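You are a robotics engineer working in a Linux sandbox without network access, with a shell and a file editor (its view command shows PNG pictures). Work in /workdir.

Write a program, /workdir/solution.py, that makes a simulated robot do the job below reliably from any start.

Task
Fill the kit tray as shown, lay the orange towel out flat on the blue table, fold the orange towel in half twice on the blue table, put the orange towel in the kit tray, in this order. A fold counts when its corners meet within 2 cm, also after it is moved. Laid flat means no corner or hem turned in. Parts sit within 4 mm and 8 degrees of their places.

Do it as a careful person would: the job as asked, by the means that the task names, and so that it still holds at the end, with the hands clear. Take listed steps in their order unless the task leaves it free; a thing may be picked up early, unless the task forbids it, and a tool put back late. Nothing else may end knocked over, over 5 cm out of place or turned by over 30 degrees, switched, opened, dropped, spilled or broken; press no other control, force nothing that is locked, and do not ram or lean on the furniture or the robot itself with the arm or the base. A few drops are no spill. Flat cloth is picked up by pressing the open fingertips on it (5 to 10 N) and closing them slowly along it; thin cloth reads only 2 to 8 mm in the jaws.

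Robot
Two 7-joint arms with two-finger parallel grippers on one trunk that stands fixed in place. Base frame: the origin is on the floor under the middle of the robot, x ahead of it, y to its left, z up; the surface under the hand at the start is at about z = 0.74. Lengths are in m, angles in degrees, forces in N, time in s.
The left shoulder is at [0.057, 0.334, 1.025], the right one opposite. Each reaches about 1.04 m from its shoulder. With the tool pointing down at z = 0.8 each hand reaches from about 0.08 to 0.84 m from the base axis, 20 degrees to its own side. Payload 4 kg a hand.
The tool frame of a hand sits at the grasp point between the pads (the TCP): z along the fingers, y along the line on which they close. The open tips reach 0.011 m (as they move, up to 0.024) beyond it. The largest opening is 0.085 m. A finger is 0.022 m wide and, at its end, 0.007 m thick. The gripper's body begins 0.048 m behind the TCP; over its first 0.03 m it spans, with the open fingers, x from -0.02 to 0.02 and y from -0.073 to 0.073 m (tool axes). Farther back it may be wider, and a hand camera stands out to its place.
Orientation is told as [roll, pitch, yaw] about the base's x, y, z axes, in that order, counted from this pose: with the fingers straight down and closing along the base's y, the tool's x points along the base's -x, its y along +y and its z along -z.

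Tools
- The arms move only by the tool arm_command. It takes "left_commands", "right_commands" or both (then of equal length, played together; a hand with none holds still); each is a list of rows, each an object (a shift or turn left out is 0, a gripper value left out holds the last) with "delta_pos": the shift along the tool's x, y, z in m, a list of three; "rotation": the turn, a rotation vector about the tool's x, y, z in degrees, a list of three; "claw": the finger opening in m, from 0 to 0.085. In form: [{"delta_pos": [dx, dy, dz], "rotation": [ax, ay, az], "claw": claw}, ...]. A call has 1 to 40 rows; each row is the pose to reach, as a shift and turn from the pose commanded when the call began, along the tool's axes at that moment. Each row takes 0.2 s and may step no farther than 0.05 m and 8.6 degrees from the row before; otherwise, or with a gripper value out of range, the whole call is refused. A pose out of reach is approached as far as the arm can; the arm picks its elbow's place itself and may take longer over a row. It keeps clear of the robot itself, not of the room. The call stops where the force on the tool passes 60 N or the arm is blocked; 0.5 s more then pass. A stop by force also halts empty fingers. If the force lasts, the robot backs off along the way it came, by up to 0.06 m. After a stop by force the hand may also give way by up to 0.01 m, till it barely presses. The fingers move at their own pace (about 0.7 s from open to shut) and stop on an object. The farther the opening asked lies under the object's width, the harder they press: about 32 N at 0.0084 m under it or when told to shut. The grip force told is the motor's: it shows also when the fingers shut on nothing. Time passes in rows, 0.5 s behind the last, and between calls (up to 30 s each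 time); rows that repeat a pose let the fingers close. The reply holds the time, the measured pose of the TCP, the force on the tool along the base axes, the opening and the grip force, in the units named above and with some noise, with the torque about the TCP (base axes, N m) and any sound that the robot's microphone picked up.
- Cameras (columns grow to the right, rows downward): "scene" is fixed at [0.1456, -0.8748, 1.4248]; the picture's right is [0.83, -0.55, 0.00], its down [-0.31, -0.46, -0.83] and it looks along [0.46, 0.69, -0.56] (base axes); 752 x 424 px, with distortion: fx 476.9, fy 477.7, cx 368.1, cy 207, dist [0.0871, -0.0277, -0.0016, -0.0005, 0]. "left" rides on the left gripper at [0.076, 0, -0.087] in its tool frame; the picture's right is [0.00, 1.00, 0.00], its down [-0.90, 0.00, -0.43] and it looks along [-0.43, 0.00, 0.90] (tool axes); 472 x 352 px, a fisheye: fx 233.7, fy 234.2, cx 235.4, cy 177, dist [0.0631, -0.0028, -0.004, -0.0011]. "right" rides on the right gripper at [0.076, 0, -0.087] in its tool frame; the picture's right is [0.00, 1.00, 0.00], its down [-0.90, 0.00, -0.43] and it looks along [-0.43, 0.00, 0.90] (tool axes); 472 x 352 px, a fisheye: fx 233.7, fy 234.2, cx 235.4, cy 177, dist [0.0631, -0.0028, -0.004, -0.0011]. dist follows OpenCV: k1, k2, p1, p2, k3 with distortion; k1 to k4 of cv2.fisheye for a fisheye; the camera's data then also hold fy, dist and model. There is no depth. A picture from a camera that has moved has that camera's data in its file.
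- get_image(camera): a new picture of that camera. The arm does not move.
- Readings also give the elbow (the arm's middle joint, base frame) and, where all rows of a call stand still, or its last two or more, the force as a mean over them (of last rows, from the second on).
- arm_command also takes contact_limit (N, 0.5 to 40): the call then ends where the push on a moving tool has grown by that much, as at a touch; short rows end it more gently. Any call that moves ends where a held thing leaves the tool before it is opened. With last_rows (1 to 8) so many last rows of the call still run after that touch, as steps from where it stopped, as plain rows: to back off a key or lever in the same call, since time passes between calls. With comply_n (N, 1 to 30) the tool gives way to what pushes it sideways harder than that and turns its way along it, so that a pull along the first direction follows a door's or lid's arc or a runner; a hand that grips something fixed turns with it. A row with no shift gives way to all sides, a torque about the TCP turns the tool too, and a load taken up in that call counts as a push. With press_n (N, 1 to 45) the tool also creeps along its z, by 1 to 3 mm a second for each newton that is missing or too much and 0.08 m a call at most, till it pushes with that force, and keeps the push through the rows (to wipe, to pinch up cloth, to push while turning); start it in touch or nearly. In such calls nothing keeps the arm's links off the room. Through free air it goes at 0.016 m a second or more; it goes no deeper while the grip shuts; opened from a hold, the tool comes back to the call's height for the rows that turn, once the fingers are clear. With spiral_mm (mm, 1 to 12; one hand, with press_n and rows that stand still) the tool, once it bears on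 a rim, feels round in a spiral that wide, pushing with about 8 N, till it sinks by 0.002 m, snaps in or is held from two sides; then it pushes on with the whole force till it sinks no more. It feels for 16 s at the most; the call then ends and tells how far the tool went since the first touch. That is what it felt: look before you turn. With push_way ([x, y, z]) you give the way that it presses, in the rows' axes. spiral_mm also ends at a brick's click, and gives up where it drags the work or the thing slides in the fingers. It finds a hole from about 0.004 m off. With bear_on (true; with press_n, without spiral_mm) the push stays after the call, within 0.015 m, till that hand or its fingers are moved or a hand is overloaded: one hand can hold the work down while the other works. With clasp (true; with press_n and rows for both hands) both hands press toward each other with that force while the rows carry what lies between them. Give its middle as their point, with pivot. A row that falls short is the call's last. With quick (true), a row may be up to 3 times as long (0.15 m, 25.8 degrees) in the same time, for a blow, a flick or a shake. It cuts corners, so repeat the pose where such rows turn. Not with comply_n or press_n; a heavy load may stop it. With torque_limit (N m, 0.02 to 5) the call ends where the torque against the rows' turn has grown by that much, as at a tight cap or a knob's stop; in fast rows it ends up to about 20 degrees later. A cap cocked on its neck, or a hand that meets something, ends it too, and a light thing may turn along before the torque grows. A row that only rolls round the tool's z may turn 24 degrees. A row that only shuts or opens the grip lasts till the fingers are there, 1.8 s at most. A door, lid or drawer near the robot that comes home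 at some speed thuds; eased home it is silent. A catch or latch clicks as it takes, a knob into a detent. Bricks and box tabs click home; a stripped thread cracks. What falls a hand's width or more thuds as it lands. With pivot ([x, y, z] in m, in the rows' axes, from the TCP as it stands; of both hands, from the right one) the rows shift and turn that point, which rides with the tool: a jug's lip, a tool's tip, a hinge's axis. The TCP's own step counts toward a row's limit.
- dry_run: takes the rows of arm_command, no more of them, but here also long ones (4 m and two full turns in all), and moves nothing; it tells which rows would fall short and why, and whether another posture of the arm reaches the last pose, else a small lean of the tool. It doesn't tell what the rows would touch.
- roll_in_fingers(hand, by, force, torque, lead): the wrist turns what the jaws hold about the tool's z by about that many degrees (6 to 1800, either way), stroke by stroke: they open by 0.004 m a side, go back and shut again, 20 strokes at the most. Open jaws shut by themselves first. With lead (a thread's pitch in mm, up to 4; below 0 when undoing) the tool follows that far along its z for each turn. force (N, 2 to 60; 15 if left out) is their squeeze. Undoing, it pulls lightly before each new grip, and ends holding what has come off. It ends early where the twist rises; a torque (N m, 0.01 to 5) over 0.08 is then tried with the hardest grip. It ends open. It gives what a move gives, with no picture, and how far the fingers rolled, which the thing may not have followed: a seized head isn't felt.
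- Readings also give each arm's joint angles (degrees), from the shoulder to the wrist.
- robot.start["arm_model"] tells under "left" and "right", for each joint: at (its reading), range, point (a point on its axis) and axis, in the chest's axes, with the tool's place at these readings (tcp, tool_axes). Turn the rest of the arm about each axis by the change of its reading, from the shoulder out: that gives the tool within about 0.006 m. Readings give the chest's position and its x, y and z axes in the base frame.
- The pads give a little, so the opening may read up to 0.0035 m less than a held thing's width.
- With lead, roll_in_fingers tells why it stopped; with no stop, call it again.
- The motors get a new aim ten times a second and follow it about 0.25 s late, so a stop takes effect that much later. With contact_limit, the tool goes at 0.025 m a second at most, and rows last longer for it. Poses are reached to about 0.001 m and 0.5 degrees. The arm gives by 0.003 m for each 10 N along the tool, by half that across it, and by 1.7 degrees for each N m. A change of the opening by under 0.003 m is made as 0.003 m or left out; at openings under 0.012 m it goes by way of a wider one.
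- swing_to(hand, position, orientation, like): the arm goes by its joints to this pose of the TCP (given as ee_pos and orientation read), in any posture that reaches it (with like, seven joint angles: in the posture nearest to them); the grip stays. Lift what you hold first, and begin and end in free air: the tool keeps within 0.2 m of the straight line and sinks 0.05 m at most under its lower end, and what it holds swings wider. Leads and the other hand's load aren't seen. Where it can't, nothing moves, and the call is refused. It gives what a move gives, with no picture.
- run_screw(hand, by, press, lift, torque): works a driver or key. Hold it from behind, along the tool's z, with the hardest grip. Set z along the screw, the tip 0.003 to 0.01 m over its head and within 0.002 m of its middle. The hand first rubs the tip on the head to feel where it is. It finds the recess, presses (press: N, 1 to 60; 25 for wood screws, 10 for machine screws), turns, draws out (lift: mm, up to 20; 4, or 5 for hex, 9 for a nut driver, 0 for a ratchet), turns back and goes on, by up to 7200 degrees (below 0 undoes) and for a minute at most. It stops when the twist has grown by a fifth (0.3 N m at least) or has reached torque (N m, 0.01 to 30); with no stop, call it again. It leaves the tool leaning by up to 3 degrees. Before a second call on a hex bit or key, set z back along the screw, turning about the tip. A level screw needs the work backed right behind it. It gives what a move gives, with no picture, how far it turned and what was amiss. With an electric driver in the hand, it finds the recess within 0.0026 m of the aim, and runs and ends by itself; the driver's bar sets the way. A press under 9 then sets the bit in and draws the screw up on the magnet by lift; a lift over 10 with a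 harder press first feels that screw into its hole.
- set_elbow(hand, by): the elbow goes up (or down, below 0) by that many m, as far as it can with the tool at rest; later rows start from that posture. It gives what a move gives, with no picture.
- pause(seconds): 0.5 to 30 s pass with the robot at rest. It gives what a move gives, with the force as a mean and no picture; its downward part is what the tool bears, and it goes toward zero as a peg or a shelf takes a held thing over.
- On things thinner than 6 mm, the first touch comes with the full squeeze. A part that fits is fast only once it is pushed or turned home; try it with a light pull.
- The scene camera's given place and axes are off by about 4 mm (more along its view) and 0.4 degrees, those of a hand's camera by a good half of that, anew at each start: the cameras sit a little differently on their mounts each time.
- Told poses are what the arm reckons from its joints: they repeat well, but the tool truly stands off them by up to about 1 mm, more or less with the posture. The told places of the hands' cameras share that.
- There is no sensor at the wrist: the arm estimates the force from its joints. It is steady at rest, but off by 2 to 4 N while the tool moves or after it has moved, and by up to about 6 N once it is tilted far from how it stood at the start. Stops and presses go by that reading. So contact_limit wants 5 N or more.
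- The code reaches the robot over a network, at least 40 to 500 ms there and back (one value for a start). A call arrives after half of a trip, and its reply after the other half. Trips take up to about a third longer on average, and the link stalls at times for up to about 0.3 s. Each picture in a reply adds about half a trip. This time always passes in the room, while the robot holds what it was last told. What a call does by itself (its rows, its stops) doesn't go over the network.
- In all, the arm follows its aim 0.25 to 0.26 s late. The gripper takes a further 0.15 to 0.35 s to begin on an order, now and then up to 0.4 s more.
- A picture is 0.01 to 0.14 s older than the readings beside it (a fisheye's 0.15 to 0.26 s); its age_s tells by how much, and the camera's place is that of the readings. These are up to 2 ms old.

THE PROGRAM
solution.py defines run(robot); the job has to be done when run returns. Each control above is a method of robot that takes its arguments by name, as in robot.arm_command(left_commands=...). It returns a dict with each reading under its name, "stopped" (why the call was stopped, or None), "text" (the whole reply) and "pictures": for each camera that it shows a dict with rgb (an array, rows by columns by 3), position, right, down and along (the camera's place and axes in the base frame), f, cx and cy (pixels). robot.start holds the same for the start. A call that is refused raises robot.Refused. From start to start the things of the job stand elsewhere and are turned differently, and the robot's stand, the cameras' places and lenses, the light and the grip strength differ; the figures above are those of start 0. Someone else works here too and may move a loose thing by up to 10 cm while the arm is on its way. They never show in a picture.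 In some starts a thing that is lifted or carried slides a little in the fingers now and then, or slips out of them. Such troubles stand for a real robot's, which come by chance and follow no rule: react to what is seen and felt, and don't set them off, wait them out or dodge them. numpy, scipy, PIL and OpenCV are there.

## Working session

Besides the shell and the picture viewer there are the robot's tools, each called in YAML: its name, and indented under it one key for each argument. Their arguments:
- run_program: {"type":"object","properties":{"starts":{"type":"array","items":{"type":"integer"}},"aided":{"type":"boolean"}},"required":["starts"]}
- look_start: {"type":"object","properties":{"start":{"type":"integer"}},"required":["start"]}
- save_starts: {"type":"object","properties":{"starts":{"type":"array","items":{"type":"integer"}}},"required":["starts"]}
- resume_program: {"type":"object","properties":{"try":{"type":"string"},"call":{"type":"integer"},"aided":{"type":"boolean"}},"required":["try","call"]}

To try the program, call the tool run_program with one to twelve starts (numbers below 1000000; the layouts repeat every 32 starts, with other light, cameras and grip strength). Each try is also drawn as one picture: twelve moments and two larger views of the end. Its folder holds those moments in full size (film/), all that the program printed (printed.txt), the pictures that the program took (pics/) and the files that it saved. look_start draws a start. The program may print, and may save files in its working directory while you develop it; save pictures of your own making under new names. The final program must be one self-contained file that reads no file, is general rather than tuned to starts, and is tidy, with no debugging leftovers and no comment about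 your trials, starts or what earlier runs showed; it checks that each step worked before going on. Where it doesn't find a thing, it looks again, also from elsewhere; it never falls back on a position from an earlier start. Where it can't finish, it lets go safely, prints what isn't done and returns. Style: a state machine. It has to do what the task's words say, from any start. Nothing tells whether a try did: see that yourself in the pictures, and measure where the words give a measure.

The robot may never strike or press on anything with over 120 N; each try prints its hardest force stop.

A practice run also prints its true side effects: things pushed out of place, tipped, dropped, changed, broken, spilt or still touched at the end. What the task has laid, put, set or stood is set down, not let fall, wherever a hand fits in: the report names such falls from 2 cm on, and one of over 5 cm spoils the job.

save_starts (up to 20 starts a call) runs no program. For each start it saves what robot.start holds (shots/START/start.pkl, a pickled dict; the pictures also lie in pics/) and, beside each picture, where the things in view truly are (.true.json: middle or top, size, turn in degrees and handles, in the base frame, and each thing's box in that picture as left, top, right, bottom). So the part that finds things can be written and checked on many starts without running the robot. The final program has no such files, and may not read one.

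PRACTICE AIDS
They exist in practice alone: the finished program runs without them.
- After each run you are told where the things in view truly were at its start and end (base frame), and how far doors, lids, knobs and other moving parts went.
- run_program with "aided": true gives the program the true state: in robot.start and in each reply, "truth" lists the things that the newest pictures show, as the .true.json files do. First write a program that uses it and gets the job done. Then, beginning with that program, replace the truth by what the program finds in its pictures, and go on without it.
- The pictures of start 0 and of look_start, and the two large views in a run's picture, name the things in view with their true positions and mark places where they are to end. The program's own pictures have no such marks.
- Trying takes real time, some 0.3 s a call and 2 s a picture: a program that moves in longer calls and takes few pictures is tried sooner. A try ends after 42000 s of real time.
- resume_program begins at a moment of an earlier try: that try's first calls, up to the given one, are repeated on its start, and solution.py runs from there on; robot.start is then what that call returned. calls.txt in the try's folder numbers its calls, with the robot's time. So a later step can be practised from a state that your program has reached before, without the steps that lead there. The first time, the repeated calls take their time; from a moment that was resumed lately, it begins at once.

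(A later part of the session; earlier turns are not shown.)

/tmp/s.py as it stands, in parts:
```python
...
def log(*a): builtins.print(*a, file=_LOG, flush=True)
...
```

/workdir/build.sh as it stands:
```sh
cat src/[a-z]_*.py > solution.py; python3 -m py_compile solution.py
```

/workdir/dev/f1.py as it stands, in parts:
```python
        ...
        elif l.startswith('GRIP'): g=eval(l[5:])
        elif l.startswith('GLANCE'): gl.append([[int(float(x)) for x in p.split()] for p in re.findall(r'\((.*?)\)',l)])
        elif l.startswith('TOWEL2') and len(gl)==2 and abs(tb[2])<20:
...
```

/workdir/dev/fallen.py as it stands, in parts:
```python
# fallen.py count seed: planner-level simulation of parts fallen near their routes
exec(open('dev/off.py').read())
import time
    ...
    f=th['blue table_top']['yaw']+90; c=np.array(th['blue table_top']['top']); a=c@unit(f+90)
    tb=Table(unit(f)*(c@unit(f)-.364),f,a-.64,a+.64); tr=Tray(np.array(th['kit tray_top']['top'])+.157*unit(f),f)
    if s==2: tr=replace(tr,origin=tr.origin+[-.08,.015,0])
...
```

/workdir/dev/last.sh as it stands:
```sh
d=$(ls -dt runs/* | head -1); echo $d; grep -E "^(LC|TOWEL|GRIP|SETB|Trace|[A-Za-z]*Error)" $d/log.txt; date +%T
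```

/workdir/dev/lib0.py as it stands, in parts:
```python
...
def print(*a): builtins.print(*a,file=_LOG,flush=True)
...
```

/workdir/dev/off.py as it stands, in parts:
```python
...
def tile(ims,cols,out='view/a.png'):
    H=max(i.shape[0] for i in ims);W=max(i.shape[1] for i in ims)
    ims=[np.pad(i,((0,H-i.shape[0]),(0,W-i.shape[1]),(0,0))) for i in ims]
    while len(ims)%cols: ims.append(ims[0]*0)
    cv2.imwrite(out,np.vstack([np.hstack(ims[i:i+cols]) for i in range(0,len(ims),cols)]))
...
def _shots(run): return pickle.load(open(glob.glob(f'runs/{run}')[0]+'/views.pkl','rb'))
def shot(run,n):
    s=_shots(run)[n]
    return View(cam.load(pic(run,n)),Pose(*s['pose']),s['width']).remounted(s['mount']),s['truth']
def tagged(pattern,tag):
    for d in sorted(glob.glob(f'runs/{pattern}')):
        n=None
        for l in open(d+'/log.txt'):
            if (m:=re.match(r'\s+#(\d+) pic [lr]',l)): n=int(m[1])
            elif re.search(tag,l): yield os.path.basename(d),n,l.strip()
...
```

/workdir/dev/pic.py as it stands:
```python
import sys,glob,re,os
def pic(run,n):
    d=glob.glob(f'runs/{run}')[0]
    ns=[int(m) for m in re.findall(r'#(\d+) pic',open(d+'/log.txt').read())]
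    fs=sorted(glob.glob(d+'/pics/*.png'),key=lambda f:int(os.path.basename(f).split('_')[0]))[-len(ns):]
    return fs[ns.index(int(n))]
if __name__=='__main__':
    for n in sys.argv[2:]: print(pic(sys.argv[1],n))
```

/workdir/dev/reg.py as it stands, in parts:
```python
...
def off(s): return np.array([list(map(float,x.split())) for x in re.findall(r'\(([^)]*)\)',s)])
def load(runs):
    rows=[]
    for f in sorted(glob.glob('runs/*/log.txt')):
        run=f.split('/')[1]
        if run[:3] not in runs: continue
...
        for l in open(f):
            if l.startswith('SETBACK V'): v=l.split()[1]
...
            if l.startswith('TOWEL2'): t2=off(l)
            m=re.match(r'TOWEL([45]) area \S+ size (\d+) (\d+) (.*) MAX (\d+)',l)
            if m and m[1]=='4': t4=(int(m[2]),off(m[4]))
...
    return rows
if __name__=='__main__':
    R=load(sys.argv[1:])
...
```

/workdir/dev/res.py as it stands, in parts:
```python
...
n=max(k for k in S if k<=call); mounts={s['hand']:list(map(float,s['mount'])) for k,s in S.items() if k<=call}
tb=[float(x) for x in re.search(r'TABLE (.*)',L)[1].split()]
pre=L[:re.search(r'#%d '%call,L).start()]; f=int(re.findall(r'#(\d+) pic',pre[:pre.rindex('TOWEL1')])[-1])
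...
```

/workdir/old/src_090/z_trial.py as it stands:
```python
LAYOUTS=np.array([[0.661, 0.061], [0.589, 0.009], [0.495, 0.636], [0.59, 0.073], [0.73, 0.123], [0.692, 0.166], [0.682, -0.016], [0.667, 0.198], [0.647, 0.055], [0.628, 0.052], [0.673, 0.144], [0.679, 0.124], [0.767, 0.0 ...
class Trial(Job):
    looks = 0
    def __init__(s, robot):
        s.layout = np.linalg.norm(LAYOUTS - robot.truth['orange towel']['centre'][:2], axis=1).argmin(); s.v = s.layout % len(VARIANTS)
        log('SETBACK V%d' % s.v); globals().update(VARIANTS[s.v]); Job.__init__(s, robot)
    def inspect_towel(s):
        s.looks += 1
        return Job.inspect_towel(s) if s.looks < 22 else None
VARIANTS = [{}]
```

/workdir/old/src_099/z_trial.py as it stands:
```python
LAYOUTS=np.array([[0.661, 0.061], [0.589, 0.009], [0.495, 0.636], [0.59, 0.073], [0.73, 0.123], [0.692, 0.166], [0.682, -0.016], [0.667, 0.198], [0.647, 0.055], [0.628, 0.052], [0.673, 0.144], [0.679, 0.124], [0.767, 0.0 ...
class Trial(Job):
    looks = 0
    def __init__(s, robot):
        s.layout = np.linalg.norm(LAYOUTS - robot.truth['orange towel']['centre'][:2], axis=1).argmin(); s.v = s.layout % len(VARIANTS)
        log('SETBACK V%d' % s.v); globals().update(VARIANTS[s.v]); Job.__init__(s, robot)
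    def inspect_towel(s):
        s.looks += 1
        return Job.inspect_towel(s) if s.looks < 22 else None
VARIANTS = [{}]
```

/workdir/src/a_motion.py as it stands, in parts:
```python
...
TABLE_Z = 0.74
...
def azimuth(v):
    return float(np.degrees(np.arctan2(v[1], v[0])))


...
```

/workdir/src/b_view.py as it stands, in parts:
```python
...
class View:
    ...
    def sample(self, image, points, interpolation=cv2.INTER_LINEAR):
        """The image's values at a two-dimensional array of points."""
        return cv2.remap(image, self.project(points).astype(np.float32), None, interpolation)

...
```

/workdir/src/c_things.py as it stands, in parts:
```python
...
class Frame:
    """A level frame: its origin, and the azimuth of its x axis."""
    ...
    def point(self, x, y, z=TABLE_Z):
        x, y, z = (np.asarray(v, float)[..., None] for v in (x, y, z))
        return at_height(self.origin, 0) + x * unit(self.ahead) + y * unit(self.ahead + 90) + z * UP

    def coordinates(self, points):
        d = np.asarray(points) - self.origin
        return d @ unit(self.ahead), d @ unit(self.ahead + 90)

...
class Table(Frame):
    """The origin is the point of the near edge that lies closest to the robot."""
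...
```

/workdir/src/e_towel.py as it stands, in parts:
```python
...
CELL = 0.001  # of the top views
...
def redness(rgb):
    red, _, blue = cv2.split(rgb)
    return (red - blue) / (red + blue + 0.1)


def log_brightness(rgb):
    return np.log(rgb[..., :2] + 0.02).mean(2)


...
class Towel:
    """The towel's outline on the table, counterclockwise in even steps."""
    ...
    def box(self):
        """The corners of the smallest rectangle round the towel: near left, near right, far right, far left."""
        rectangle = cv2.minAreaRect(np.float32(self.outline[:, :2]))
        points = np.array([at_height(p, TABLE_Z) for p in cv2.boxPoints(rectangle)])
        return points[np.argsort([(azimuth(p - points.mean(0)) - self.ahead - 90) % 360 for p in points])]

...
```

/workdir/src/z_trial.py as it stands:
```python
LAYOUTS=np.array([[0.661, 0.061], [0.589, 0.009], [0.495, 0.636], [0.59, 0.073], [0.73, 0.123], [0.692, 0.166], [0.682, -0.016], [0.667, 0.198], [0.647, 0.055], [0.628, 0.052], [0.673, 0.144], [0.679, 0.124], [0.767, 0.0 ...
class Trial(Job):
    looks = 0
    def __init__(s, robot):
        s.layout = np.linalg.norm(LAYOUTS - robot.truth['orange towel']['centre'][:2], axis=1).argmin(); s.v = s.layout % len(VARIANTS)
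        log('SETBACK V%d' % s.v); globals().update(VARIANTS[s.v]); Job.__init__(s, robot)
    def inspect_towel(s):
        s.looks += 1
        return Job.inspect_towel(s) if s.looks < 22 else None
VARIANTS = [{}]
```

run_program:
  starts: [243,244,245,246,247,248,249,250,251,252,253,254]

```text
start 243: the program ran to its end; ended at 830 s after 370 calls; force stops 0; side effects: none; picture: runs/099_start243/film.png
truly, at the start (base frame, m): gloss bottle middle [0.495, 0.375, 0.798], turned 127.0 degrees; rain repellent bottle middle [0.503, 0.475, 0.783], turned 171.0 degrees; scent vial middle [0.714, 0.417, 0.773], turned -12.0 degrees; wax pot middle [0.62, 0.416, 0.764], turned -41.0 degrees; applicator block middle [0.485, 0.053, 0.766], turned -54.0 degrees; orange towel middle [0.625, 0.18, 0.76], its own corners [[0.665, 0.256, 0.743], [0.72, 0.123, 0.746], [0.622, 0.044, 0.743], [0.524, 0.33, 0.743]], 36% lying open; blue table top [0.744, -0.01, 0.74], turned -90.0 degrees; kit tray top [0.545, -0.345, 0.744], turned -90.0 degrees
truly, at the end (base frame, m): gloss bottle middle [0.703, -0.249, 0.806], turned 49.0 degrees; rain repellent bottle middle [0.702, -0.296, 0.791], turned 175.0 degrees; scent vial middle [0.702, -0.339, 0.781], turned -171.0 degrees; wax pot middle [0.702, -0.39, 0.772], turned 170.0 degrees; applicator block middle [0.703, -0.445, 0.774], turned 90.0 degrees; orange towel middle [0.541, -0.332, 0.758], its own corners [[0.622, -0.398, 0.762], [0.605, -0.411, 0.747], [0.618, -0.407, 0.747], [0.615, -0.414, 0.748]], 25% lying open; blue table top [0.744, -0.01, 0.74], turned -90.0 degrees; kit tray top [0.545, -0.345, 0.744], turned -90.0 degrees; wheel nut middle [0.49, -0.95, 0.755], turned -90.0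 degrees; wheel nut middle [0.585, -0.94, 0.755], turned -90.0 degrees; folded t-shirt middle [0.615, 0.978, 0.769], turned -89.0 degrees; folded t-shirt middle [0.611, 0.968, 0.749], turned -91.0 degrees
Setback in insert_part: the gloss bottle does not go into its pocket
Done: the tray is filled, and the towel lies folded in it.

start 244: the program ran to its end; ended at 835 s after 397 calls; force stops 0; side effects: none; picture: runs/099_start244/film.png
truly, at the start (base frame, m): gloss bottle middle [0.525, 0.296, 0.798], turned 134.0 degrees; rain repellent bottle middle [0.483, 0.167, 0.783], turned -44.0 degrees; scent vial middle [0.743, 0.309, 0.773], turned 57.0 degrees; wax pot middle [0.52, 0.467, 0.764], turned 48.0 degrees; applicator block middle [0.644, 0.341, 0.766], turned 132.0 degrees; orange towel middle [0.712, 0.057, 0.759], its own corners [[0.752, 0.111, 0.743], [0.792, -0.021, 0.744], [0.706, -0.078, 0.754], [0.628, 0.207, 0.743]], 35% lying open; blue table top [0.794, -0.11, 0.74], turned -90.0 degrees; kit tray top [0.595, -0.445, 0.744], turned -90.0 degrees
truly, at the end (base frame, m): gloss bottle middle [0.769, -0.357, 0.806], turned 80.0 degrees; rain repellent bottle middle [0.765, -0.405, 0.791], turned 41.0 degrees; scent vial middle [0.763, -0.445, 0.781], turned -89.0 degrees; wax pot middle [0.76, -0.497, 0.772], turned -95.0 degrees; applicator block middle [0.755, -0.552, 0.774], turned 86.0 degrees; orange towel middle [0.604, -0.429, 0.756], its own corners [[0.676, -0.507, 0.768], [0.676, -0.508, 0.747], [0.676, -0.513, 0.75], [0.674, -0.52, 0.752]], 27% lying open; blue table top [0.794, -0.11, 0.74], turned -90.0 degrees; kit tray top [0.606, -0.441, 0.744], turned -94.0 degrees; folded t-shirt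 middle [0.665, 0.878, 0.769], turned -89.0 degrees; folded t-shirt middle [0.661, 0.868, 0.749], turned -91.0 degrees; wheel nut middle [0.54, -1.05, 0.755], turned -90.0 degrees
Setback in insert_part: the gloss bottle does not go into its pocket
Setback in carry_part: a move ended early (stopped in row 31 (right hand): the held thing left the tool; the commanded pose is now the measured one)
Setback in spread_towel: a move ended early (stopped in row 5 (right hand): the held thing left the tool; the commanded pose is now the measured one)
Done: the tray is filled, and the towel lies folded in it.

start 245: the program ran to its end; ended at 823 s after 345 calls; force stops 0; side effects: none; picture: runs/099_start245/film.png
truly, at the start (base frame, m): gloss bottle middle [0.413, 0.459, 0.798], turned -123.0 degrees; rain repellent bottle middle [0.799, 0.456, 0.783], turned -136.0 degrees; scent vial middle [0.615, 0.501, 0.773], turned -89.0 degrees; wax pot middle [0.441, 0.196, 0.764], turned -108.0 degrees; applicator block middle [0.554, 0.516, 0.766], turned 6.0 degrees; orange towel middle [0.649, 0.238, 0.759], its own corners [[0.712, 0.305, 0.745], [0.726, 0.159, 0.743], [0.618, 0.103, 0.757], [0.581, 0.401, 0.743]], 36% lying open; blue table top [0.744, 0.04, 0.74], turned -90.0 degrees; kit tray top [0.545, -0.295, 0.744], turned -90.0 degrees; kit tray middle [0.58, -0.295, 0.756], turned -90.0 degrees
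truly, at the end (base frame, m): gloss bottle middle [0.703, -0.196, 0.806], turned 132.0 degrees; rain repellent bottle middle [0.702, -0.244, 0.791], turned -128.0 degrees; scent vial middle [0.702, -0.285, 0.781], turned -80.0 degrees; wax pot middle [0.703, -0.338, 0.772], turned 132.0 degrees; applicator block middle [0.702, -0.394, 0.774], turned -90.0 degrees; orange towel middle [0.546, -0.289, 0.755], its own corners [[0.629, -0.353, 0.764], [0.634, -0.346, 0.747], [0.635, -0.361, 0.747], [0.632, -0.364, 0.752]], 26% lying open; blue table top [0.744, 0.04, 0.74], turned -90.0 degrees; kit tray top [0.545, -0.294, 0.744], turned -90.0 degrees; wheel nut middle [0.49, -0.9, 0.755], turned -90.0 degrees; wheel nut middle [0.585, -0.89, 0.755], turned -90.0 degrees; folded t-shirt middle [0.615, 1.028, 0.769], turned -89.0 degrees; folded t-shirt middle [0.611, 1.018, 0.749], turned -91.0 degrees
Done: the tray is filled, and the towel lies folded in it.

start 246: the program ran to its end; ended at 760 s after 324 calls; force stops 0; side effects: none; picture: runs/099_start246/film.png
truly, at the start (base frame, m): gloss bottle middle [0.564, 0.503, 0.798], turned 42.0 degrees; rain repellent bottle middle [0.431, 0.039, 0.783], turned -162.0 degrees; scent vial middle [0.722, 0.331, 0.773], turned 173.0 degrees; wax pot middle [0.441, 0.295, 0.764], turned 84.0 degrees; applicator block middle [0.435, 0.13, 0.766], turned 73.0 degrees; orange towel middle [0.661, 0.164, 0.759], its own corners [[0.724, 0.226, 0.743], [0.72, 0.072, 0.743], [0.623, 0.039, 0.743], [0.618, 0.335, 0.743]], 36% lying open; blue table top [0.744, -0.06, 0.74], turned -90.0 degrees; kit tray top [0.545, -0.395, 0.744], turned -90.0 degrees; kit tray middle [0.58, -0.395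, 0.756], turned -90.0 degrees
truly, at the end (base frame, m): gloss bottle middle [0.703, -0.301, 0.806], turned -19.0 degrees; rain repellent bottle middle [0.703, -0.348, 0.791], turned -133.0 degrees; scent vial middle [0.701, -0.39, 0.781], turned 1.0 degrees; wax pot middle [0.701, -0.441, 0.772], turned -37.0 degrees; applicator block middle [0.701, -0.498, 0.774], turned -90.0 degrees; orange towel middle [0.547, -0.386, 0.756], its own corners [[0.629, -0.468, 0.751], [0.623, -0.471, 0.747], [0.624, -0.452, 0.747], [0.629, -0.457, 0.766]], 27% lying open; blue table top [0.744, -0.06, 0.74], turned -90.0 degrees; kit tray top [0.545, -0.397, 0.744], turned -90.0 degrees; wheel nut middle [0.49, -1.0, 0.755], turned -90.0 degrees; folded t-shirt middle [0.615, 0.928, 0.769], turned -89.0 degrees; folded t-shirt middle [0.611, 0.918, 0.749], turned -91.0 degrees; wheel nut middle [0.585, -0.99, 0.755], turned -90.0 degrees
Done: the tray is filled, and the towel lies folded in it.

start 247: the program ran to its end; ended at 1202 s after 520 calls; force stops 0; side effects: none; picture: runs/099_start247/film.png
truly, at the start (base frame, m): gloss bottle middle [0.514, 0.444, 0.798], turned 134.0 degrees; rain repellent bottle middle [0.441, 0.14, 0.783], turned 80.0 degrees; scent vial middle [0.749, 0.282, 0.773], turned 19.0 degrees; wax pot middle [0.445, 0.034, 0.764], turned -64.0 degrees; applicator block middle [0.513, 0.298, 0.766], turned 84.0 degrees; orange towel middle [0.616, 0.044, 0.76], its own corners [[0.663, 0.132, 0.743], [0.714, -0.007, 0.745], [0.637, -0.095, 0.76], [0.492, 0.169, 0.743]], 36% lying open; blue table top [0.744, -0.11, 0.74], turned -90.0 degrees; kit tray top [0.545, -0.445, 0.744], turned -90.0 degrees;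 kit tray middle [0.58, -0.445, 0.756], turned -90.0 degrees
truly, at the end (base frame, m): gloss bottle middle [0.702, -0.35, 0.806], turned 74.0 degrees; rain repellent bottle middle [0.702, -0.398, 0.791], turned -55.0 degrees; scent vial middle [0.703, -0.438, 0.781], turned -149.0 degrees; wax pot middle [0.703, -0.49, 0.772], turned -169.0 degrees; applicator block middle [0.703, -0.547, 0.774], turned -90.0 degrees; orange towel middle [0.545, -0.434, 0.756], its own corners [[0.617, -0.518, 0.753], [0.617, -0.516, 0.747], [0.622, -0.507, 0.747], [0.627, -0.51, 0.758]], 26% lying open; blue table top [0.744, -0.11, 0.74], turned -90.0 degrees; kit tray top [0.545, -0.446, 0.744], turned -90.0 degrees; wheel nut middle [0.49, -1.05, 0.755], turned -90.0 degrees; wheel nut middle [0.585, -1.04, 0.755], turned -90.0 degrees
Setback in insert_part: the applicator block does not go into its pocket
Done: the tray is filled, and the towel lies folded in it.

start 248: the program ran to its end; ended at 840 s after 372 calls; force stops 0; side effects: none; picture: runs/099_start248/film.png
truly, at the start (base frame, m): gloss bottle middle [0.407, 0.291, 0.798], turned 96.0 degrees; rain repellent bottle middle [0.626, 0.417, 0.783], turned 86.0 degrees; scent vial middle [0.423, 0.41, 0.773], turned -96.0 degrees; wax pot middle [0.444, 0.22, 0.764], turned -79.0 degrees; applicator block middle [0.731, 0.197, 0.766], turned 101.0 degrees; orange towel middle [0.668, 0.114, 0.759], its own corners [[0.709, 0.177, 0.743], [0.752, 0.041, 0.743], [0.653, -0.019, 0.743], [0.564, 0.273, 0.743]], 39% lying open; blue table top [0.744, -0.11, 0.74], turned -90.0 degrees; kit tray top [0.545, -0.445, 0.744], turned -90.0 degrees; kit tray middle [0.58, -0.445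, 0.756], turned -90.0 degrees
truly, at the end (base frame, m): gloss bottle middle [0.704, -0.351, 0.806], turned 36.0 degrees; rain repellent bottle middle [0.703, -0.397, 0.791], turned -71.0 degrees; scent vial middle [0.703, -0.44, 0.781], turned 130.0 degrees; wax pot middle [0.703, -0.492, 0.772], turned 160.0 degrees; applicator block middle [0.702, -0.548, 0.774], turned -90.0 degrees; orange towel middle [0.54, -0.435, 0.756], its own corners [[0.62, -0.502, 0.766], [0.616, -0.508, 0.747], [0.62, -0.515, 0.749], [0.619, -0.516, 0.755]], 27% lying open; blue table top [0.744, -0.11, 0.74], turned -90.0 degrees; kit tray top [0.546, -0.446, 0.744], turned -90.0 degrees; folded t-shirt middle [0.615, 0.878, 0.769], turned -89.0 degrees; folded t-shirt middle [0.611, 0.868, 0.749], turned -91.0 degrees; wheel nut middle [0.49, -1.05, 0.755], turned -90.0 degrees; wheel nut middle [0.585, -1.04, 0.755], turned -90.0 degrees
Setback in insert_part: the scent vial does not go into its pocket
Done: the tray is filled, and the towel lies folded in it.

start 249: the program ran to its end; ended at 658 s after 305 calls; force stops 0; side effects: none; picture: runs/099_start249/film.png
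truly, at the start (base frame, m): gloss bottle middle [0.427, 0.054, 0.798], turned 81.0 degrees; rain repellent bottle middle [0.698, 0.248, 0.783], turned 53.0 degrees; scent vial middle [0.5, 0.331, 0.773], turned 112.0 degrees; wax pot middle [0.461, 0.197, 0.764], turned -92.0 degrees; applicator block middle [0.625, 0.281, 0.766], turned 77.0 degrees; orange towel middle [0.609, 0.004, 0.76], its own corners [[0.646, 0.087, 0.745], [0.71, -0.039, 0.747], [0.64, -0.121, 0.743], [0.486, 0.13, 0.743]], 35% lying open; blue table top [0.744, -0.16, 0.74], turned -90.0 degrees; kit tray top [0.545, -0.495, 0.744], turned -90.0 degrees; kit tray middle [0.58, -0.495, 0.756], turned -90.0 degrees
truly, at the end (base frame, m): gloss bottle middle [0.702, -0.398, 0.806], turned 35.0 degrees; rain repellent bottle middle [0.702, -0.447, 0.791], turned -103.0 degrees; scent vial middle [0.702, -0.486, 0.781], turned 127.0 degrees; wax pot middle [0.702, -0.539, 0.772], turned 148.0 degrees; applicator block middle [0.702, -0.596, 0.774], turned -90.0 degrees; orange towel middle [0.543, -0.487, 0.756], its own corners [[0.624, -0.556, 0.767], [0.624, -0.553, 0.747], [0.625, -0.565, 0.747], [0.625, -0.568, 0.752]], 26% lying open; blue table top [0.744, -0.16, 0.74], turned -90.0 degrees; kit tray top [0.545, -0.495, 0.744], turned -90.0 degrees; wheel nut middle [0.49, -1.1, 0.755], turned -90.0 degrees
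Done: the tray is filled, and the towel lies folded in it.

start 250: the program ran to its end; ended at 1007 s after 440 calls; force stops 0; side effects: none; picture: runs/099_start250/film.png
truly, at the start (base frame, m): gloss bottle middle [0.648, 0.336, 0.798], turned 19.0 degrees; rain repellent bottle middle [0.733, 0.221, 0.783], turned -126.0 degrees; scent vial middle [0.492, 0.215, 0.773], turned -178.0 degrees; wax pot middle [0.548, 0.293, 0.764], turned 170.0 degrees; applicator block middle [0.718, 0.338, 0.766], turned 46.0 degrees; orange towel middle [0.739, 0.081, 0.759], its own corners [[0.779, 0.163, 0.743], [0.833, 0.027, 0.749], [0.762, -0.043, 0.743], [0.625, 0.218, 0.743]], 35% lying open; blue table top [0.844, -0.11, 0.74], turned -90.0 degrees; kit tray top [0.645, -0.445, 0.744], turned -90.0 degrees; kit tray middle [0.68, -0.445, 0.756], turned -90.0 degrees
truly, at the end (base frame, m): gloss bottle middle [0.806, -0.352, 0.806], turned -28.0 degrees; rain repellent bottle middle [0.804, -0.4, 0.791], turned -109.0 degrees; scent vial middle [0.804, -0.441, 0.781], turned -178.0 degrees; wax pot middle [0.804, -0.493, 0.772], turned 63.0 degrees; applicator block middle [0.803, -0.548, 0.774], turned -91.0 degrees; orange towel middle [0.645, -0.434, 0.756], its own corners [[0.723, -0.505, 0.768], [0.723, -0.509, 0.747], [0.72, -0.515, 0.749], [0.72, -0.518, 0.754]], 26% lying open; blue table top [0.844, -0.11, 0.74], turned -90.0 degrees; kit tray top [0.647, -0.446, 0.744], turned -91.0 degrees
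Done: the tray is filled, and the towel lies folded in it.

start 251: the program ran to its end; ended at 990 s after 445 calls; force stops 0; side effects: none; picture: runs/099_start251/film.png
truly, at the start (base frame, m): gloss bottle middle [0.526, 0.003, 0.798], turned -28.0 degrees; rain repellent bottle middle [0.54, 0.327, 0.783], turned -66.0 degrees; scent vial middle [0.693, 0.419, 0.773], turned 64.0 degrees; wax pot middle [0.636, 0.338, 0.764], turned -132.0 degrees; applicator block middle [0.468, 0.2, 0.766], turned -153.0 degrees; orange towel middle [0.683, 0.106, 0.76], its own corners [[0.719, 0.189, 0.743], [0.781, 0.057, 0.747], [0.699, -0.025, 0.743], [0.564, 0.206, 0.743]], 34% lying open; blue table top [0.794, -0.06, 0.74], turned -90.0 degrees; kit tray top [0.595, -0.395, 0.744], turned -90.0 degrees; kit tray middle [0.63, -0.395, 0.756], turned -90.0 degrees
truly, at the end (base frame, m): gloss bottle middle [0.753, -0.298, 0.806], turned -57.0 degrees; rain repellent bottle middle [0.753, -0.346, 0.791], turned -50.0 degrees; scent vial middle [0.753, -0.386, 0.781], turned 58.0 degrees; wax pot middle [0.754, -0.438, 0.772], turned 86.0 degrees; applicator block middle [0.753, -0.494, 0.774], turned 90.0 degrees; orange towel middle [0.591, -0.387, 0.755], its own corners [[0.675, -0.456, 0.764], [0.669, -0.447, 0.747], [0.671, -0.465, 0.747], [0.677, -0.466, 0.752]], 27% lying open; blue table top [0.794, -0.06, 0.74], turned -90.0 degrees; kit tray top [0.596, -0.395, 0.744], turned -90.0 degrees; wheel nut middle [0.54, -1.0, 0.755], turned -90.0 degrees; folded t-shirt middle [0.665, 0.928, 0.769], turned -89.0 degrees; folded t-shirt middle [0.661, 0.918, 0.749], turned -91.0 degrees; wheel nut middle [0.635, -0.99,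 0.755], turned -90.0 degrees
Done: the tray is filled, and the towel lies folded in it.

start 252: the program ran to its end; ended at 998 s after 485 calls; force stops 0; side effects: none; picture: runs/099_start252/film.png
truly, at the start (base frame, m): gloss bottle middle [0.461, 0.426, 0.798], turned 125.0 degrees; rain repellent bottle middle [0.447, 0.243, 0.783], turned -98.0 degrees; scent vial middle [0.53, 0.344, 0.773], turned 124.0 degrees; wax pot middle [0.439, 0.157, 0.764], turned -13.0 degrees; applicator block middle [0.824, 0.368, 0.766], turned 116.0 degrees; orange towel middle [0.633, 0.089, 0.76], its own corners [[0.681, 0.133, 0.743], [0.698, -0.002, 0.748], [0.614, -0.042, 0.757], [0.573, 0.249, 0.743]], 34% lying open; blue table top [0.744, -0.11, 0.74], turned -90.0 degrees; kit tray top [0.545, -0.445, 0.744], turned -90.0 degrees
truly, at the end (base frame, m): gloss bottle middle [0.702, -0.348, 0.806], turned 153.0 degrees; rain repellent bottle middle [0.702, -0.395, 0.791], turned -68.0 degrees; scent vial middle [0.702, -0.437, 0.781], turned 154.0 degrees; wax pot middle [0.702, -0.489, 0.772], turned 65.0 degrees; applicator block middle [0.702, -0.545, 0.774], turned -90.0 degrees; orange towel middle [0.544, -0.444, 0.756], its own corners [[0.628, -0.504, 0.769], [0.628, -0.512, 0.747], [0.628, -0.518, 0.751], [0.63, -0.519, 0.758]], 26% lying open; blue table top [0.744, -0.11, 0.74], turned -90.0 degrees; kit tray top [0.545, -0.445, 0.744], turned -90.0 degrees; folded t-shirt middle [0.615, 0.878, 0.769], turned -89.0 degrees; folded t-shirt middle [0.611, 0.868, 0.749], turned -91.0 degrees; wheel nut middle [0.49, -1.05, 0.755], turned -90.0 degrees; wheel nut middle [0.585, -1.04, 0.755], turned -90.0 degrees
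Setback in carry_part: a move ended early (stopped in row 16 (right hand): the held thing left the tool; the commanded pose is now the measured one)
Setback in carry_part: a move ended early (stopped in row 35 (right hand): the held thing left the tool; the commanded pose is now the measured one)
Setback in carry_part: a move ended early (stopped in row 6 (right hand): the held thing left the tool; the commanded pose is now the measured one)
Setback in pick_part: the wax pot seems to have moved
Setback in carry_part: a move ended early (stopped in row 7 (right hand): the held thing left the tool; the commanded pose is now the measured one)
Setback in spread_towel: a move ended early (stopped in row 5 (right hand): the held thing left the tool; the commanded pose is now the measured one)
Done: the tray is filled, and the towel lies folded in it.

start 253: the program ran to its end; ended at 840 s after 371 calls; force stops 0; side effects: none; picture: runs/099_start253/film.png
truly, at the start (base frame, m): gloss bottle middle [0.516, 0.237, 0.798], turned -63.0 degrees; rain repellent bottle middle [0.785, 0.267, 0.783], turned 2.0 degrees; scent vial middle [0.703, 0.244, 0.773], turned -43.0 degrees; wax pot middle [0.489, 0.338, 0.764], turned -160.0 degrees; applicator block middle [0.426, 0.124, 0.766], turned 84.0 degrees; orange towel middle [0.612, 0.015, 0.759], its own corners [[0.654, 0.09, 0.743], [0.7, -0.051, 0.747], [0.602, -0.12, 0.743], [0.517, 0.12, 0.743]], 35% lying open; blue table top [0.744, -0.16, 0.74], turned -90.0 degrees; kit tray top [0.545, -0.495, 0.744], turned -90.0 degrees; folded t-shirt middle [0.615, 0.828, 0.769], turned -89.0 degrees; folded t-shirt middle [0.611, 0.818, 0.749], turned -91.0 degrees; kit tray middle [0.58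, -0.495, 0.756], turned -90.0 degrees
truly, at the end (base frame, m): gloss bottle middle [0.704, -0.401, 0.806], turned -107.0 degrees; rain repellent bottle middle [0.703, -0.448, 0.791], turned -57.0 degrees; scent vial middle [0.703, -0.49, 0.781], turned 164.0 degrees; wax pot middle [0.703, -0.542, 0.772], turned -169.0 degrees; applicator block middle [0.702, -0.598, 0.774], turned -90.0 degrees; orange towel middle [0.544, -0.481, 0.756], its own corners [[0.62, -0.556, 0.764], [0.619, -0.55, 0.747], [0.62, -0.567, 0.747], [0.62, -0.57, 0.752]], 26% lying open; blue table top [0.744, -0.16, 0.74], turned -90.0 degrees; kit tray top [0.546, -0.497, 0.744], turned -90.0 degrees; folded t-shirt middle [0.615, 0.828, 0.769], turned -89.0 degrees; folded t-shirt middle [0.611, 0.818, 0.749], turned -91.0 degrees; wheel nut middle [0.49, -1.1, 0.755], turned -90.0 degrees
Setback in carry_part: a move ended early (stopped in row 24 (right hand): the held thing left the tool; the commanded pose is now the measured one)
Done: the tray is filled, and the towel lies folded in it.

start 254: the program ran to its end; ended at 750 s after 323 calls; force stops 0; side effects: none; picture: runs/099_start254/film.png
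truly, at the start (base frame, m): gloss bottle middle [0.481, 0.415, 0.798], turned -141.0 degrees; rain repellent bottle middle [0.749, 0.392, 0.783], turned 88.0 degrees; scent vial middle [0.486, 0.116, 0.773], turned -105.0 degrees; wax pot middle [0.693, 0.278, 0.764], turned 45.0 degrees; applicator block middle [0.472, 0.219, 0.766], turned -138.0 degrees; orange towel middle [0.66, 0.089, 0.76], its own corners [[0.702, 0.175, 0.743], [0.758, 0.038, 0.744], [0.669, -0.053, 0.756], [0.548, 0.218, 0.743]], 35% lying open; blue table top [0.794, -0.06, 0.74], turned -90.0 degrees; kit tray top [0.595, -0.395, 0.744], turned -90.0 degrees
truly, at the end (base frame, m): gloss bottle middle [0.751, -0.299, 0.806], turned 159.0 degrees; rain repellent bottle middle [0.752, -0.346, 0.791], turned 95.0 degrees; scent vial middle [0.752, -0.387, 0.781], turned -75.0 degrees; wax pot middle [0.751, -0.439, 0.772], turned -83.0 degrees; applicator block middle [0.751, -0.496, 0.774], turned 90.0 degrees; orange towel middle [0.593, -0.391, 0.756], its own corners [[0.68, -0.451, 0.765], [0.682, -0.445, 0.747], [0.683, -0.457, 0.747], [0.686, -0.463, 0.753]], 26% lying open; blue table top [0.794, -0.06, 0.74], turned -90.0 degrees; kit tray top [0.594, -0.396, 0.744], turned -90.0 degrees; wheel nut middle [0.54, -1.0, 0.755], turned -90.0 degrees; folded t-shirt middle [0.665, 0.928, 0.769], turned -89.0 degrees; folded t-shirt middle [0.661, 0.918, 0.749], turned -91.0 degrees; wheel nut middle [0.635, -0.99, 0.755], turned -90.0 degrees
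Done: the tray is filled, and the towel lies folded in it.
```

```bash
cd /workdir && cat > dev/mx.py <<'E'
import sys,numpy as np,itertools
for l in sys.stdin:
    s,*v=l.split(); c=np.array(v,float).reshape(4,2)
    print(s,'%.1f'%max(np.linalg.norm(a-b) for a,b in itertools.combinations(c,2)),end='; ')
print()
E
python3 dev/mx.py <<'E'
243 622 398 605 411 618 407 615 414
244 676 507 676 508 676 513 674 520
245 629 353 634 346 635 361 632 364
246 629 468 623 471 624 452 629 457
247 617 518 617 516 622 507 627 510
248 620 502 616 508 620 515 619 516
249 624 556 624 553 625 565 625 568
250 723 505 723 509 720 515 720 518
251 675 456 669 447 671 465 677 466
252 628 504 628 512 628 518 630 519
253 620 556 619 550 620 567 620 570
254 680 451 682 445 683 457 686 463
E
ls runs/099_start243
```

```text
243 21.4; 244 13.2; 245 18.1; 246 19.0; 247 12.8; 248 14.0; 249 15.0; 250 13.3; 251 20.6; 252 15.1; 253 20.0; 254 18.4; 
calls.txt
film
film.png
pics
printed.txt
solution.py
```

```bash
cd /workdir; cat dev/opt.py; cat dev/stowvar.py; cat dev/sv.sh
```

```text
import sys; sys.path.insert(0,'dev'); import reg, numpy as np
from scipy.stats import norm
R=[r for r in reg.load('055 062 073 077 089 091'.split()) if r['t2'] is not None]
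for b in '055 062 073 077 089 091'.split():
    Q=[r for r in R if r['run'][:3]==b]; print(b,len(Q),'T2',np.mean([r['t2'] for r in Q],0).round(1).tolist(),'T4',np.mean([r['o4'] for r in Q],0).round(1).tolist(),'T5',np.mean([r['o5'] for r in Q],0).round(1).tolist())
ref={k:np.mean([r[k] for r in R if r['run'][:3]=='091'],0) for k in('t2','o4')}
for r in R:
    Q=[q for q in R if q['run'][:3]==r['run'][:3]]
    r['d2']=ref['t2']-np.mean([q['t2'] for q in Q],0); r['d4']=ref['o4']-np.mean([q['o4'] for q in Q],0)
T2=np.array([r['t2']+r['d2'] for r in R]); O4=np.array([r['o4']+r['d4'] for r in R]); O5=np.array([r['o5']+r['d4'] for r in R])
def mx(O):
    O=np.concatenate([O[:,:1]*0,O],1); return np.linalg.norm(O[:,:,None]-O[:,None],axis=-1).max((1,2))
P=lambda m: 100*norm.cdf((m-20)/1.5).mean()
def ev(s,t,xl=0,xr=0,xt=0):
    D=np.array([[xl,s],[xr+xt,t-s],[xt,t]])
    return P(np.linalg.norm(T2+[[xl,-s],[xr,-s]],axis=-1).max(1)),P(mx(O4+D)),P(mx(O5+D))
for s in (-2,0,2,4): print('s',s,' | '.join('t%d %2.0f %2.0f %2.0f'%(t,*ev(s,t)) for t in (-4,-2,0,2,4)))
for xr in (-4,-2,0,2): print('xr',xr,' | '.join('xt%d %2.0f %2.0f %2.0f'%(t,*ev(1,0,0,xr,t)) for t in (-2,0,2,4,6)))
    def lc(s, tag):
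        r = s.robot.robot; s.robot.view('right'); c = np.array(r.truth['orange towel']['own_corners'])[s.order][::-1][[0, 3, 2, 1]]
        p = s.robot.pose('right'); F = Frame(p.tips(s.robot.width('right')), p.head)
        log('LC', tag, ' '.join('(%.0f %.0f %.0f)' % (*(1e3 * np.array(F.coordinates(q))), 1e3 * (q[2] - .74)) for q in c), 'w%.1f z%.0f' % (1e3 * s.robot.width('right'), 1e3 * (F.origin[2] - .74)))
    def check_second_fold(s):
        s.see_towel(s.towel_spot, 0.28, layers=4); return s.stow_towel
    def check_stowed(s):
        s.see_towel(s.tray.bed_middle, 0.28, layers=5); log('LC top', s.robot.robot.truth['orange towel']['top_z'])
    def stow_towel(self):
        robot, hand = self.robot, nearer_hand(self.tray.origin)
        box, bed = self.towel.box, Frame(self.tray.bed_middle, self.tray.ahead)
        packet = Frame(box.mean(0), azimuth(box[0] - box[1]) - 90)
        pinch = Pinch(hand, self.towel.outermost[FAR_RIGHT].point, packet.ahead + 135, packet.ahead + 45, opening=OPENING, gap=GAP, slope=SLOPE, closed=CLOSED)
        robot.pinch([pinch], press=PRESS, least_width=0.008); self.lc('pinched')
        tips, head = robot.pose(hand).tips(), bed.ahead + STOWING_TURN
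        x, y = packet.coordinates(tips)
        room = pinch.opening / 2 * unit(head - 90)
        path = [reaching(hand, bed.point(x + out, y + left, TABLE_Z + height) + room, head).shifted(-room) for out, left, height in STOWING_PATH]
        robot.carry_cloth({hand: [reaching(hand, tips + 0.02 * UP, pinch.head), *path]}, step=0.018)
        RELEASE(self, robot, hand, head)
        robot.rise(hand)
        return self.check_stowed
OPENING, GAP, SLOPE, PRESS, CLOSED = .085, .002, 8, 12, 0
def RELEASE(s, robot, hand, head):
    for a, b in ((.012, .035), (.035, .06), (.06, .082)):
        robot.work_one_finger({hand: head + 90}, a, b); s.lc('open')
def RELEASE(s, robot, hand, head): s.lc('there F%.0f' % robot.reading['right_grasp_force']); robot.work_one_finger({hand: head + 90}, robot.width(hand), OPENING)
OVER = ((-0.005, 0.26, 0.05), (-0.005, 0.19, 0.085), (-0.005, 0.12, 0.085), (-0.005, 0.0, 0.075))

STOWING_PATH = OVER + ((0.007, -0.032, 0.029), (-0.003, 0.01, 0.029))
python3 dev/res.py $1 $2 check_second_fold "$(cat dev/stowvar.py)
$3"
```

```bash
cd /workdir && cat dev/reg.py | head -40; rm -f view/a.png; cat > dev/t5.py <<'E'
exec(open('dev/off.py').read())
def t5(pats):
    out=[]
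    for pat in pats:
        for r,n,l in tagged(pat,'^TOWEL5'):
            o=np.array([[float(x) for x in p.split()] for p in re.findall(r'\((.*?)\)',l)]); ks=sorted(k for k in _shots(r) if k<=n)[-2:]
            out.append(dict(run=r,ks=ks,o=o,mx=int(re.search(r'MAX (\d+)',l)[1]),size=[float(x) for x in l.split()[4:6]]))
    return out
if __name__=='__main__':
    R=sorted(t5(sys.argv[1:]),key=lambda r:r['o'][2,1]-r['o'][1,1]); ims=[]
    for r in R[:6]+R[-6:]:
        v,T=shot(r['run'],r['ks'][0]); t=T['kit tray_top']; f=Frame(np.array(T['orange towel']['centre']),t['yaw']+90)
        g=f.point(*np.mgrid[.11:-.03:-.0006,.115:-.115:-.0006],.76); im=np.uint8(np.clip(v.sample(v.rgb,g)[...,::-1]*255,0,255)).copy()
        cv2.putText(im,'%s a%d b%d FR%d M%d'%(r['run'][9:],r['o'][0,1],r['o'][1,1]-r['o'][2,1],r['o'][2,1],r['mx']),(60,220),0,.55,(0,0,0),2); ims.append(im)
    tile(ims,3)
E
python3 dev/t5.py "097_*"
```

```text
import glob,re,numpy as np,sys
def off(s): return np.array([list(map(float,x.split())) for x in re.findall(r'\(([^)]*)\)',s)])
def load(runs):
    rows=[]
    for f in sorted(glob.glob('runs/*/log.txt')):
        run=f.split('/')[1]
        if run[:3] not in runs: continue
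        t4=t2=None;g=F=None;v=''
        for l in open(f):
            if l.startswith('SETBACK V'): v=l.split()[1]
            if (m:=re.search(r' w [-\d.]+ ([\d.]+) q',l)) and 'press_n' not in l and g and F is None: F=float(m[1])
            if l.startswith('GRIP'): F=None; g=float(re.findall(r'[\d.]+',l)[0])*1e3
            if l.startswith('TOWEL2'): t2=off(l)
            m=re.match(r'TOWEL([45]) area \S+ size (\d+) (\d+) (.*) MAX (\d+)',l)
            if m and m[1]=='4': t4=(int(m[2]),off(m[4]))
            elif m and t4: rows.append(dict(run=run,v=v,t2=t2,s4=t4[0],o4=t4[1],s5=int(m[2]),o5=off(m[4]),mx=int(m[5]),g=g,F=F)); t4=None
    return rows
if __name__=='__main__':
    R=load(sys.argv[1:])
    for r in sorted(R,key=lambda r:r['o4'][2,1]): print(r['run'][:3],r['run'][9:],r['v'],'T4',r['s4'],r['o4'][:,1].astype(int),'g%.1f'%r['g'],'T5',r['s5'],r['o5'][:,1].astype(int),'x',int(r['o5'][2,0]),r['mx'])
```

View /workdir/view/a.png

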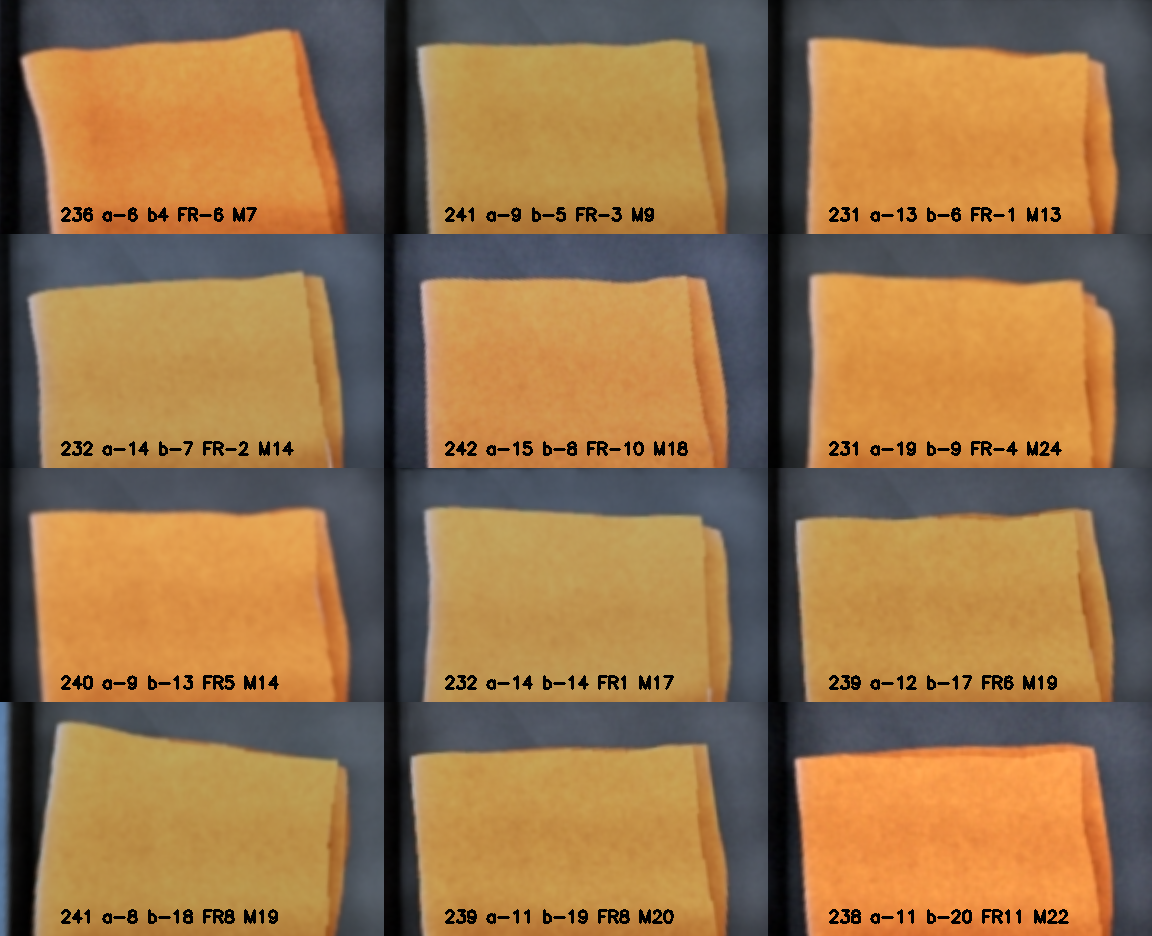

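```bash
cd /workdir && cat > dev/t5b.py <<'E'
__name__='x'; exec(open('dev/t5.py').read()); log=lambda *a:None
R=t5('055_* 062_* 073_* 077_* 089_* 091_* 097_*'.split()); rows=[]
for r in R:
    L=open(f"runs/{r['run']}/log.txt").read(); tb=[float(x) for x in re.search(r'TABLE (.*)',L)[1].split()]
    vs=[shot(r['run'],k)[0] for k in r['ks']]; T=shot(r['run'],r['ks'][0])[1]
    table=Table(np.array([tb[0],tb[1],0]),tb[2],0,0); y=table.coordinates(np.array(T['kit tray_top']['top']))[1]; table=replace(table,right_end=y-.26,left_end=y+.3)
    tw=Towel(table,table.ahead,vs,5); spot,on=tw.box[2:4]; F=Frame(spot,azimuth(on-spot))
    nxt=[k for k in _shots(r['run']) if r['ks'][1]<k<r['ks'][1]+5]
    if nxt: vs.append(shot(r['run'],nxt[0])[0])
    out=[]
    for v in vs:
        p=F.point(*np.mgrid[-.015:.215:CELL,.015:.04:CELL],TABLE_Z+.024); rgb=v.sample(v.rgb,p)
        red=redness(rgb).mean(1); li=np.gradient(log_brightness(rgb).mean(1))
        red=np.clip((red-.05)/.3,0,1); right=40-red[:40].sum(); left=150+red[150:].sum()
        st=li[:60]; top=np.flatnonzero((st==ndimage.maximum_filter1d(st,5))&(st>.012)).max(initial=2)
        out.append([left-top,left-right])
    rows.append(dict(r,m=np.array(out)))
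pickle.dump(rows,open('/tmp/t5.pkl','wb'))
E
python3 dev/t5b.py && python3 - <<'E'
import pickle,numpy as np
R=pickle.load(open('/tmp/t5.pkl','rb')); print(len(R))
def fit(name,X,y):
    X=np.c_[X,np.ones(len(y))]; w=np.linalg.lstsq(X,y,rcond=None)[0]; e=y-X@w; print(name,w.round(2),'sd %.1f -> %.1f mad %.1f'%(y.std(),e.std(),1.48*np.median(abs(e-np.median(e))))); return e
for k in (0,1,2):
    Q=[r for r in R if len(r['m'])>k]
    fit('view%d FR~top'%k,np.array([r['m'][k,0] for r in Q]),np.array([r['o'][2,1] for r in Q]))
    fit('view%d gap~len'%k,np.array([r['m'][k] for r in Q]),np.array([r['o'][2,1]-r['o'][:2,1].min() for r in Q]))
for r in sorted(R,key=lambda r:r['m'][0,0]): print('%.0f:%d/%d'%(r['m'][0,0],r['o'][2,1],r['mx']),end=' ')
E
```

```text
92
view0 FR~top [   0.7  -110.63] sd 6.3 -> 4.9 mad 4.8
view0 gap~len [  0.68  -0.23 -57.53] sd 4.8 -> 3.9 mad 4.2
view1 FR~top [   0.91 -145.57] sd 6.3 -> 4.2 mad 3.5
view1 gap~len [ 5.800e-01 -1.000e-02 -8.132e+01] sd 4.8 -> 3.8 mad 3.7
view2 FR~top [   0.78 -122.62] sd 6.0 -> 4.4 mad 4.2
view2 gap~len [   0.13    0.54 -101.25] sd 5.0 -> 4.0 mad 4.0
143:-4/16 144:7/17 145:2/17 150:-5/14 152:-9/14 152:-9/15 153:7/15 154:-10/18 154:7/15 154:-13/16 154:-8/15 154:-7/14 154:6/13 155:-10/17 155:-3/13 155:-8/14 155:-10/11 155:-5/16 155:-8/17 155:-6/16 156:-4/14 156:1/17 156:-5/15 156:-6/15 156:-5/14 156:-2/14 156:-11/16 157:6/16 157:-6/7 157:-5/15 157:-3/9 158:-3/14 158:-7/15 158:-2/10 158:-2/21 159:-8/14 159:-3/18 159:-4/24 159:-2/10 160:0/15 160:-4/13 160:9/17 160:5/15 160:1/11 160:0/13 160:-4/31 160:0/13 160:-6/15 160:3/13 161:2/13 161:0/10 162:9/13 162:8/19 162:2/14 162:-1/14 162:8/18 162:-1/13 163:7/18 163:7/17 163:6/19 163:5/14 163:4/12 163:2/14 164:7/20 164:8/20 164:4/14 165:2/12 165:4/19 165:2/12 165:4/15 165:7/13 166:4/13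 166:6/17 166:6/13 166:1/14 166:10/22 166:7/16 166:5/14 166:7/16 167:6/17 167:7/18 167:4/11 167:9/16 167:7/18 167:8/14 167:8/25 167:0/22 168:12/22 168:7/19 169:12/14 169:11/22 171:11/25 
```

```bash
cd /workdir; grep -il "wall" dev/*.py | head; sh dev/sv.sh 091_start221 315 "STOWING_PATH = OVER + ((0.007, -0.032, 0.029), (-0.003, 0.01, 0.029), (-0.003, 0.034, 0.029))"; sed -i 's/, closed=CLOSED//' dev/stowvar.py src/z_trial.py; sh build.sh
```

```text
(no output)
```

resume_program:
  try: "091_start221"
  call: 315
  aided: true

```text
start 221: the program ran to its end; ended at 789 s after 23 calls; force stops 0; side effects: none; picture: runs/100_start221/film.png
truly, at the start (base frame, m): gloss bottle middle [0.516, 0.237, 0.798], turned -63.0 degrees; rain repellent bottle middle [0.785, 0.267, 0.783], turned 2.0 degrees; scent vial middle [0.703, 0.245, 0.773], turned -43.0 degrees; wax pot middle [0.489, 0.338, 0.764], turned -160.0 degrees; applicator block middle [0.426, 0.124, 0.766], turned 84.0 degrees; orange towel middle [0.612, 0.015, 0.759], its own corners [[0.654, 0.09, 0.743], [0.7, -0.05, 0.747], [0.602, -0.12, 0.743], [0.517, 0.12, 0.743]], 35% lying open; blue table top [0.744, -0.16, 0.74], turned -90.0 degrees; kit tray top [0.545, -0.495, 0.744], turned -90.0 degrees
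truly, at the end (base frame, m): gloss bottle middle [0.702, -0.399, 0.806], turned -109.0 degrees; rain repellent bottle middle [0.703, -0.448, 0.791], turned -167.0 degrees; scent vial middle [0.702, -0.489, 0.781], turned 164.0 degrees; wax pot middle [0.702, -0.54, 0.772], turned -172.0 degrees; applicator block middle [0.701, -0.597, 0.774], turned -90.0 degrees; orange towel middle [0.547, -0.465, 0.756], its own corners [[0.626, -0.534, 0.766], [0.625, -0.532, 0.747], [0.628, -0.543, 0.747], [0.627, -0.547, 0.751]], 27% lying open; blue table top [0.744, -0.16, 0.74], turned -90.0 degrees; kit tray top [0.545, -0.496, 0.744], turned -90.0 degrees; kit tray middle [0.58, -0.496, 0.756], turned -90.0 degrees; folded t-shirt middle [0.615, 0.828, 0.769], turned -89.0 degrees; folded t-shirt middle [0.611, 0.818, 0.749], turned -91.0 degrees; leaflet middle [0.887, -0.529, 0.873], turned -97.0 degrees
```

```bash
cd /workdir && sh dev/last.sh
```

```text
runs/100_start221
TOWEL4 area 0.24 size 178 175 (-0 -17) (3 -14) (4 -16) MAX 17 z [21 14  9  3]
GRIP [0.0117]
LC pinched (18 -5 57) (-0 -7 21) (3 -6 15) (1 -5 10) w11.7 z9
LC there F41 (17 1 72) (0 -4 38) (3 -3 33) (1 -4 27) w10.8 z25
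TOWEL5 area 0.26 size 189 184 (1 -13) (2 -9) (-1 2) MAX 15 z [26 11  7  7]
LC top 0.776
14:46:55
```

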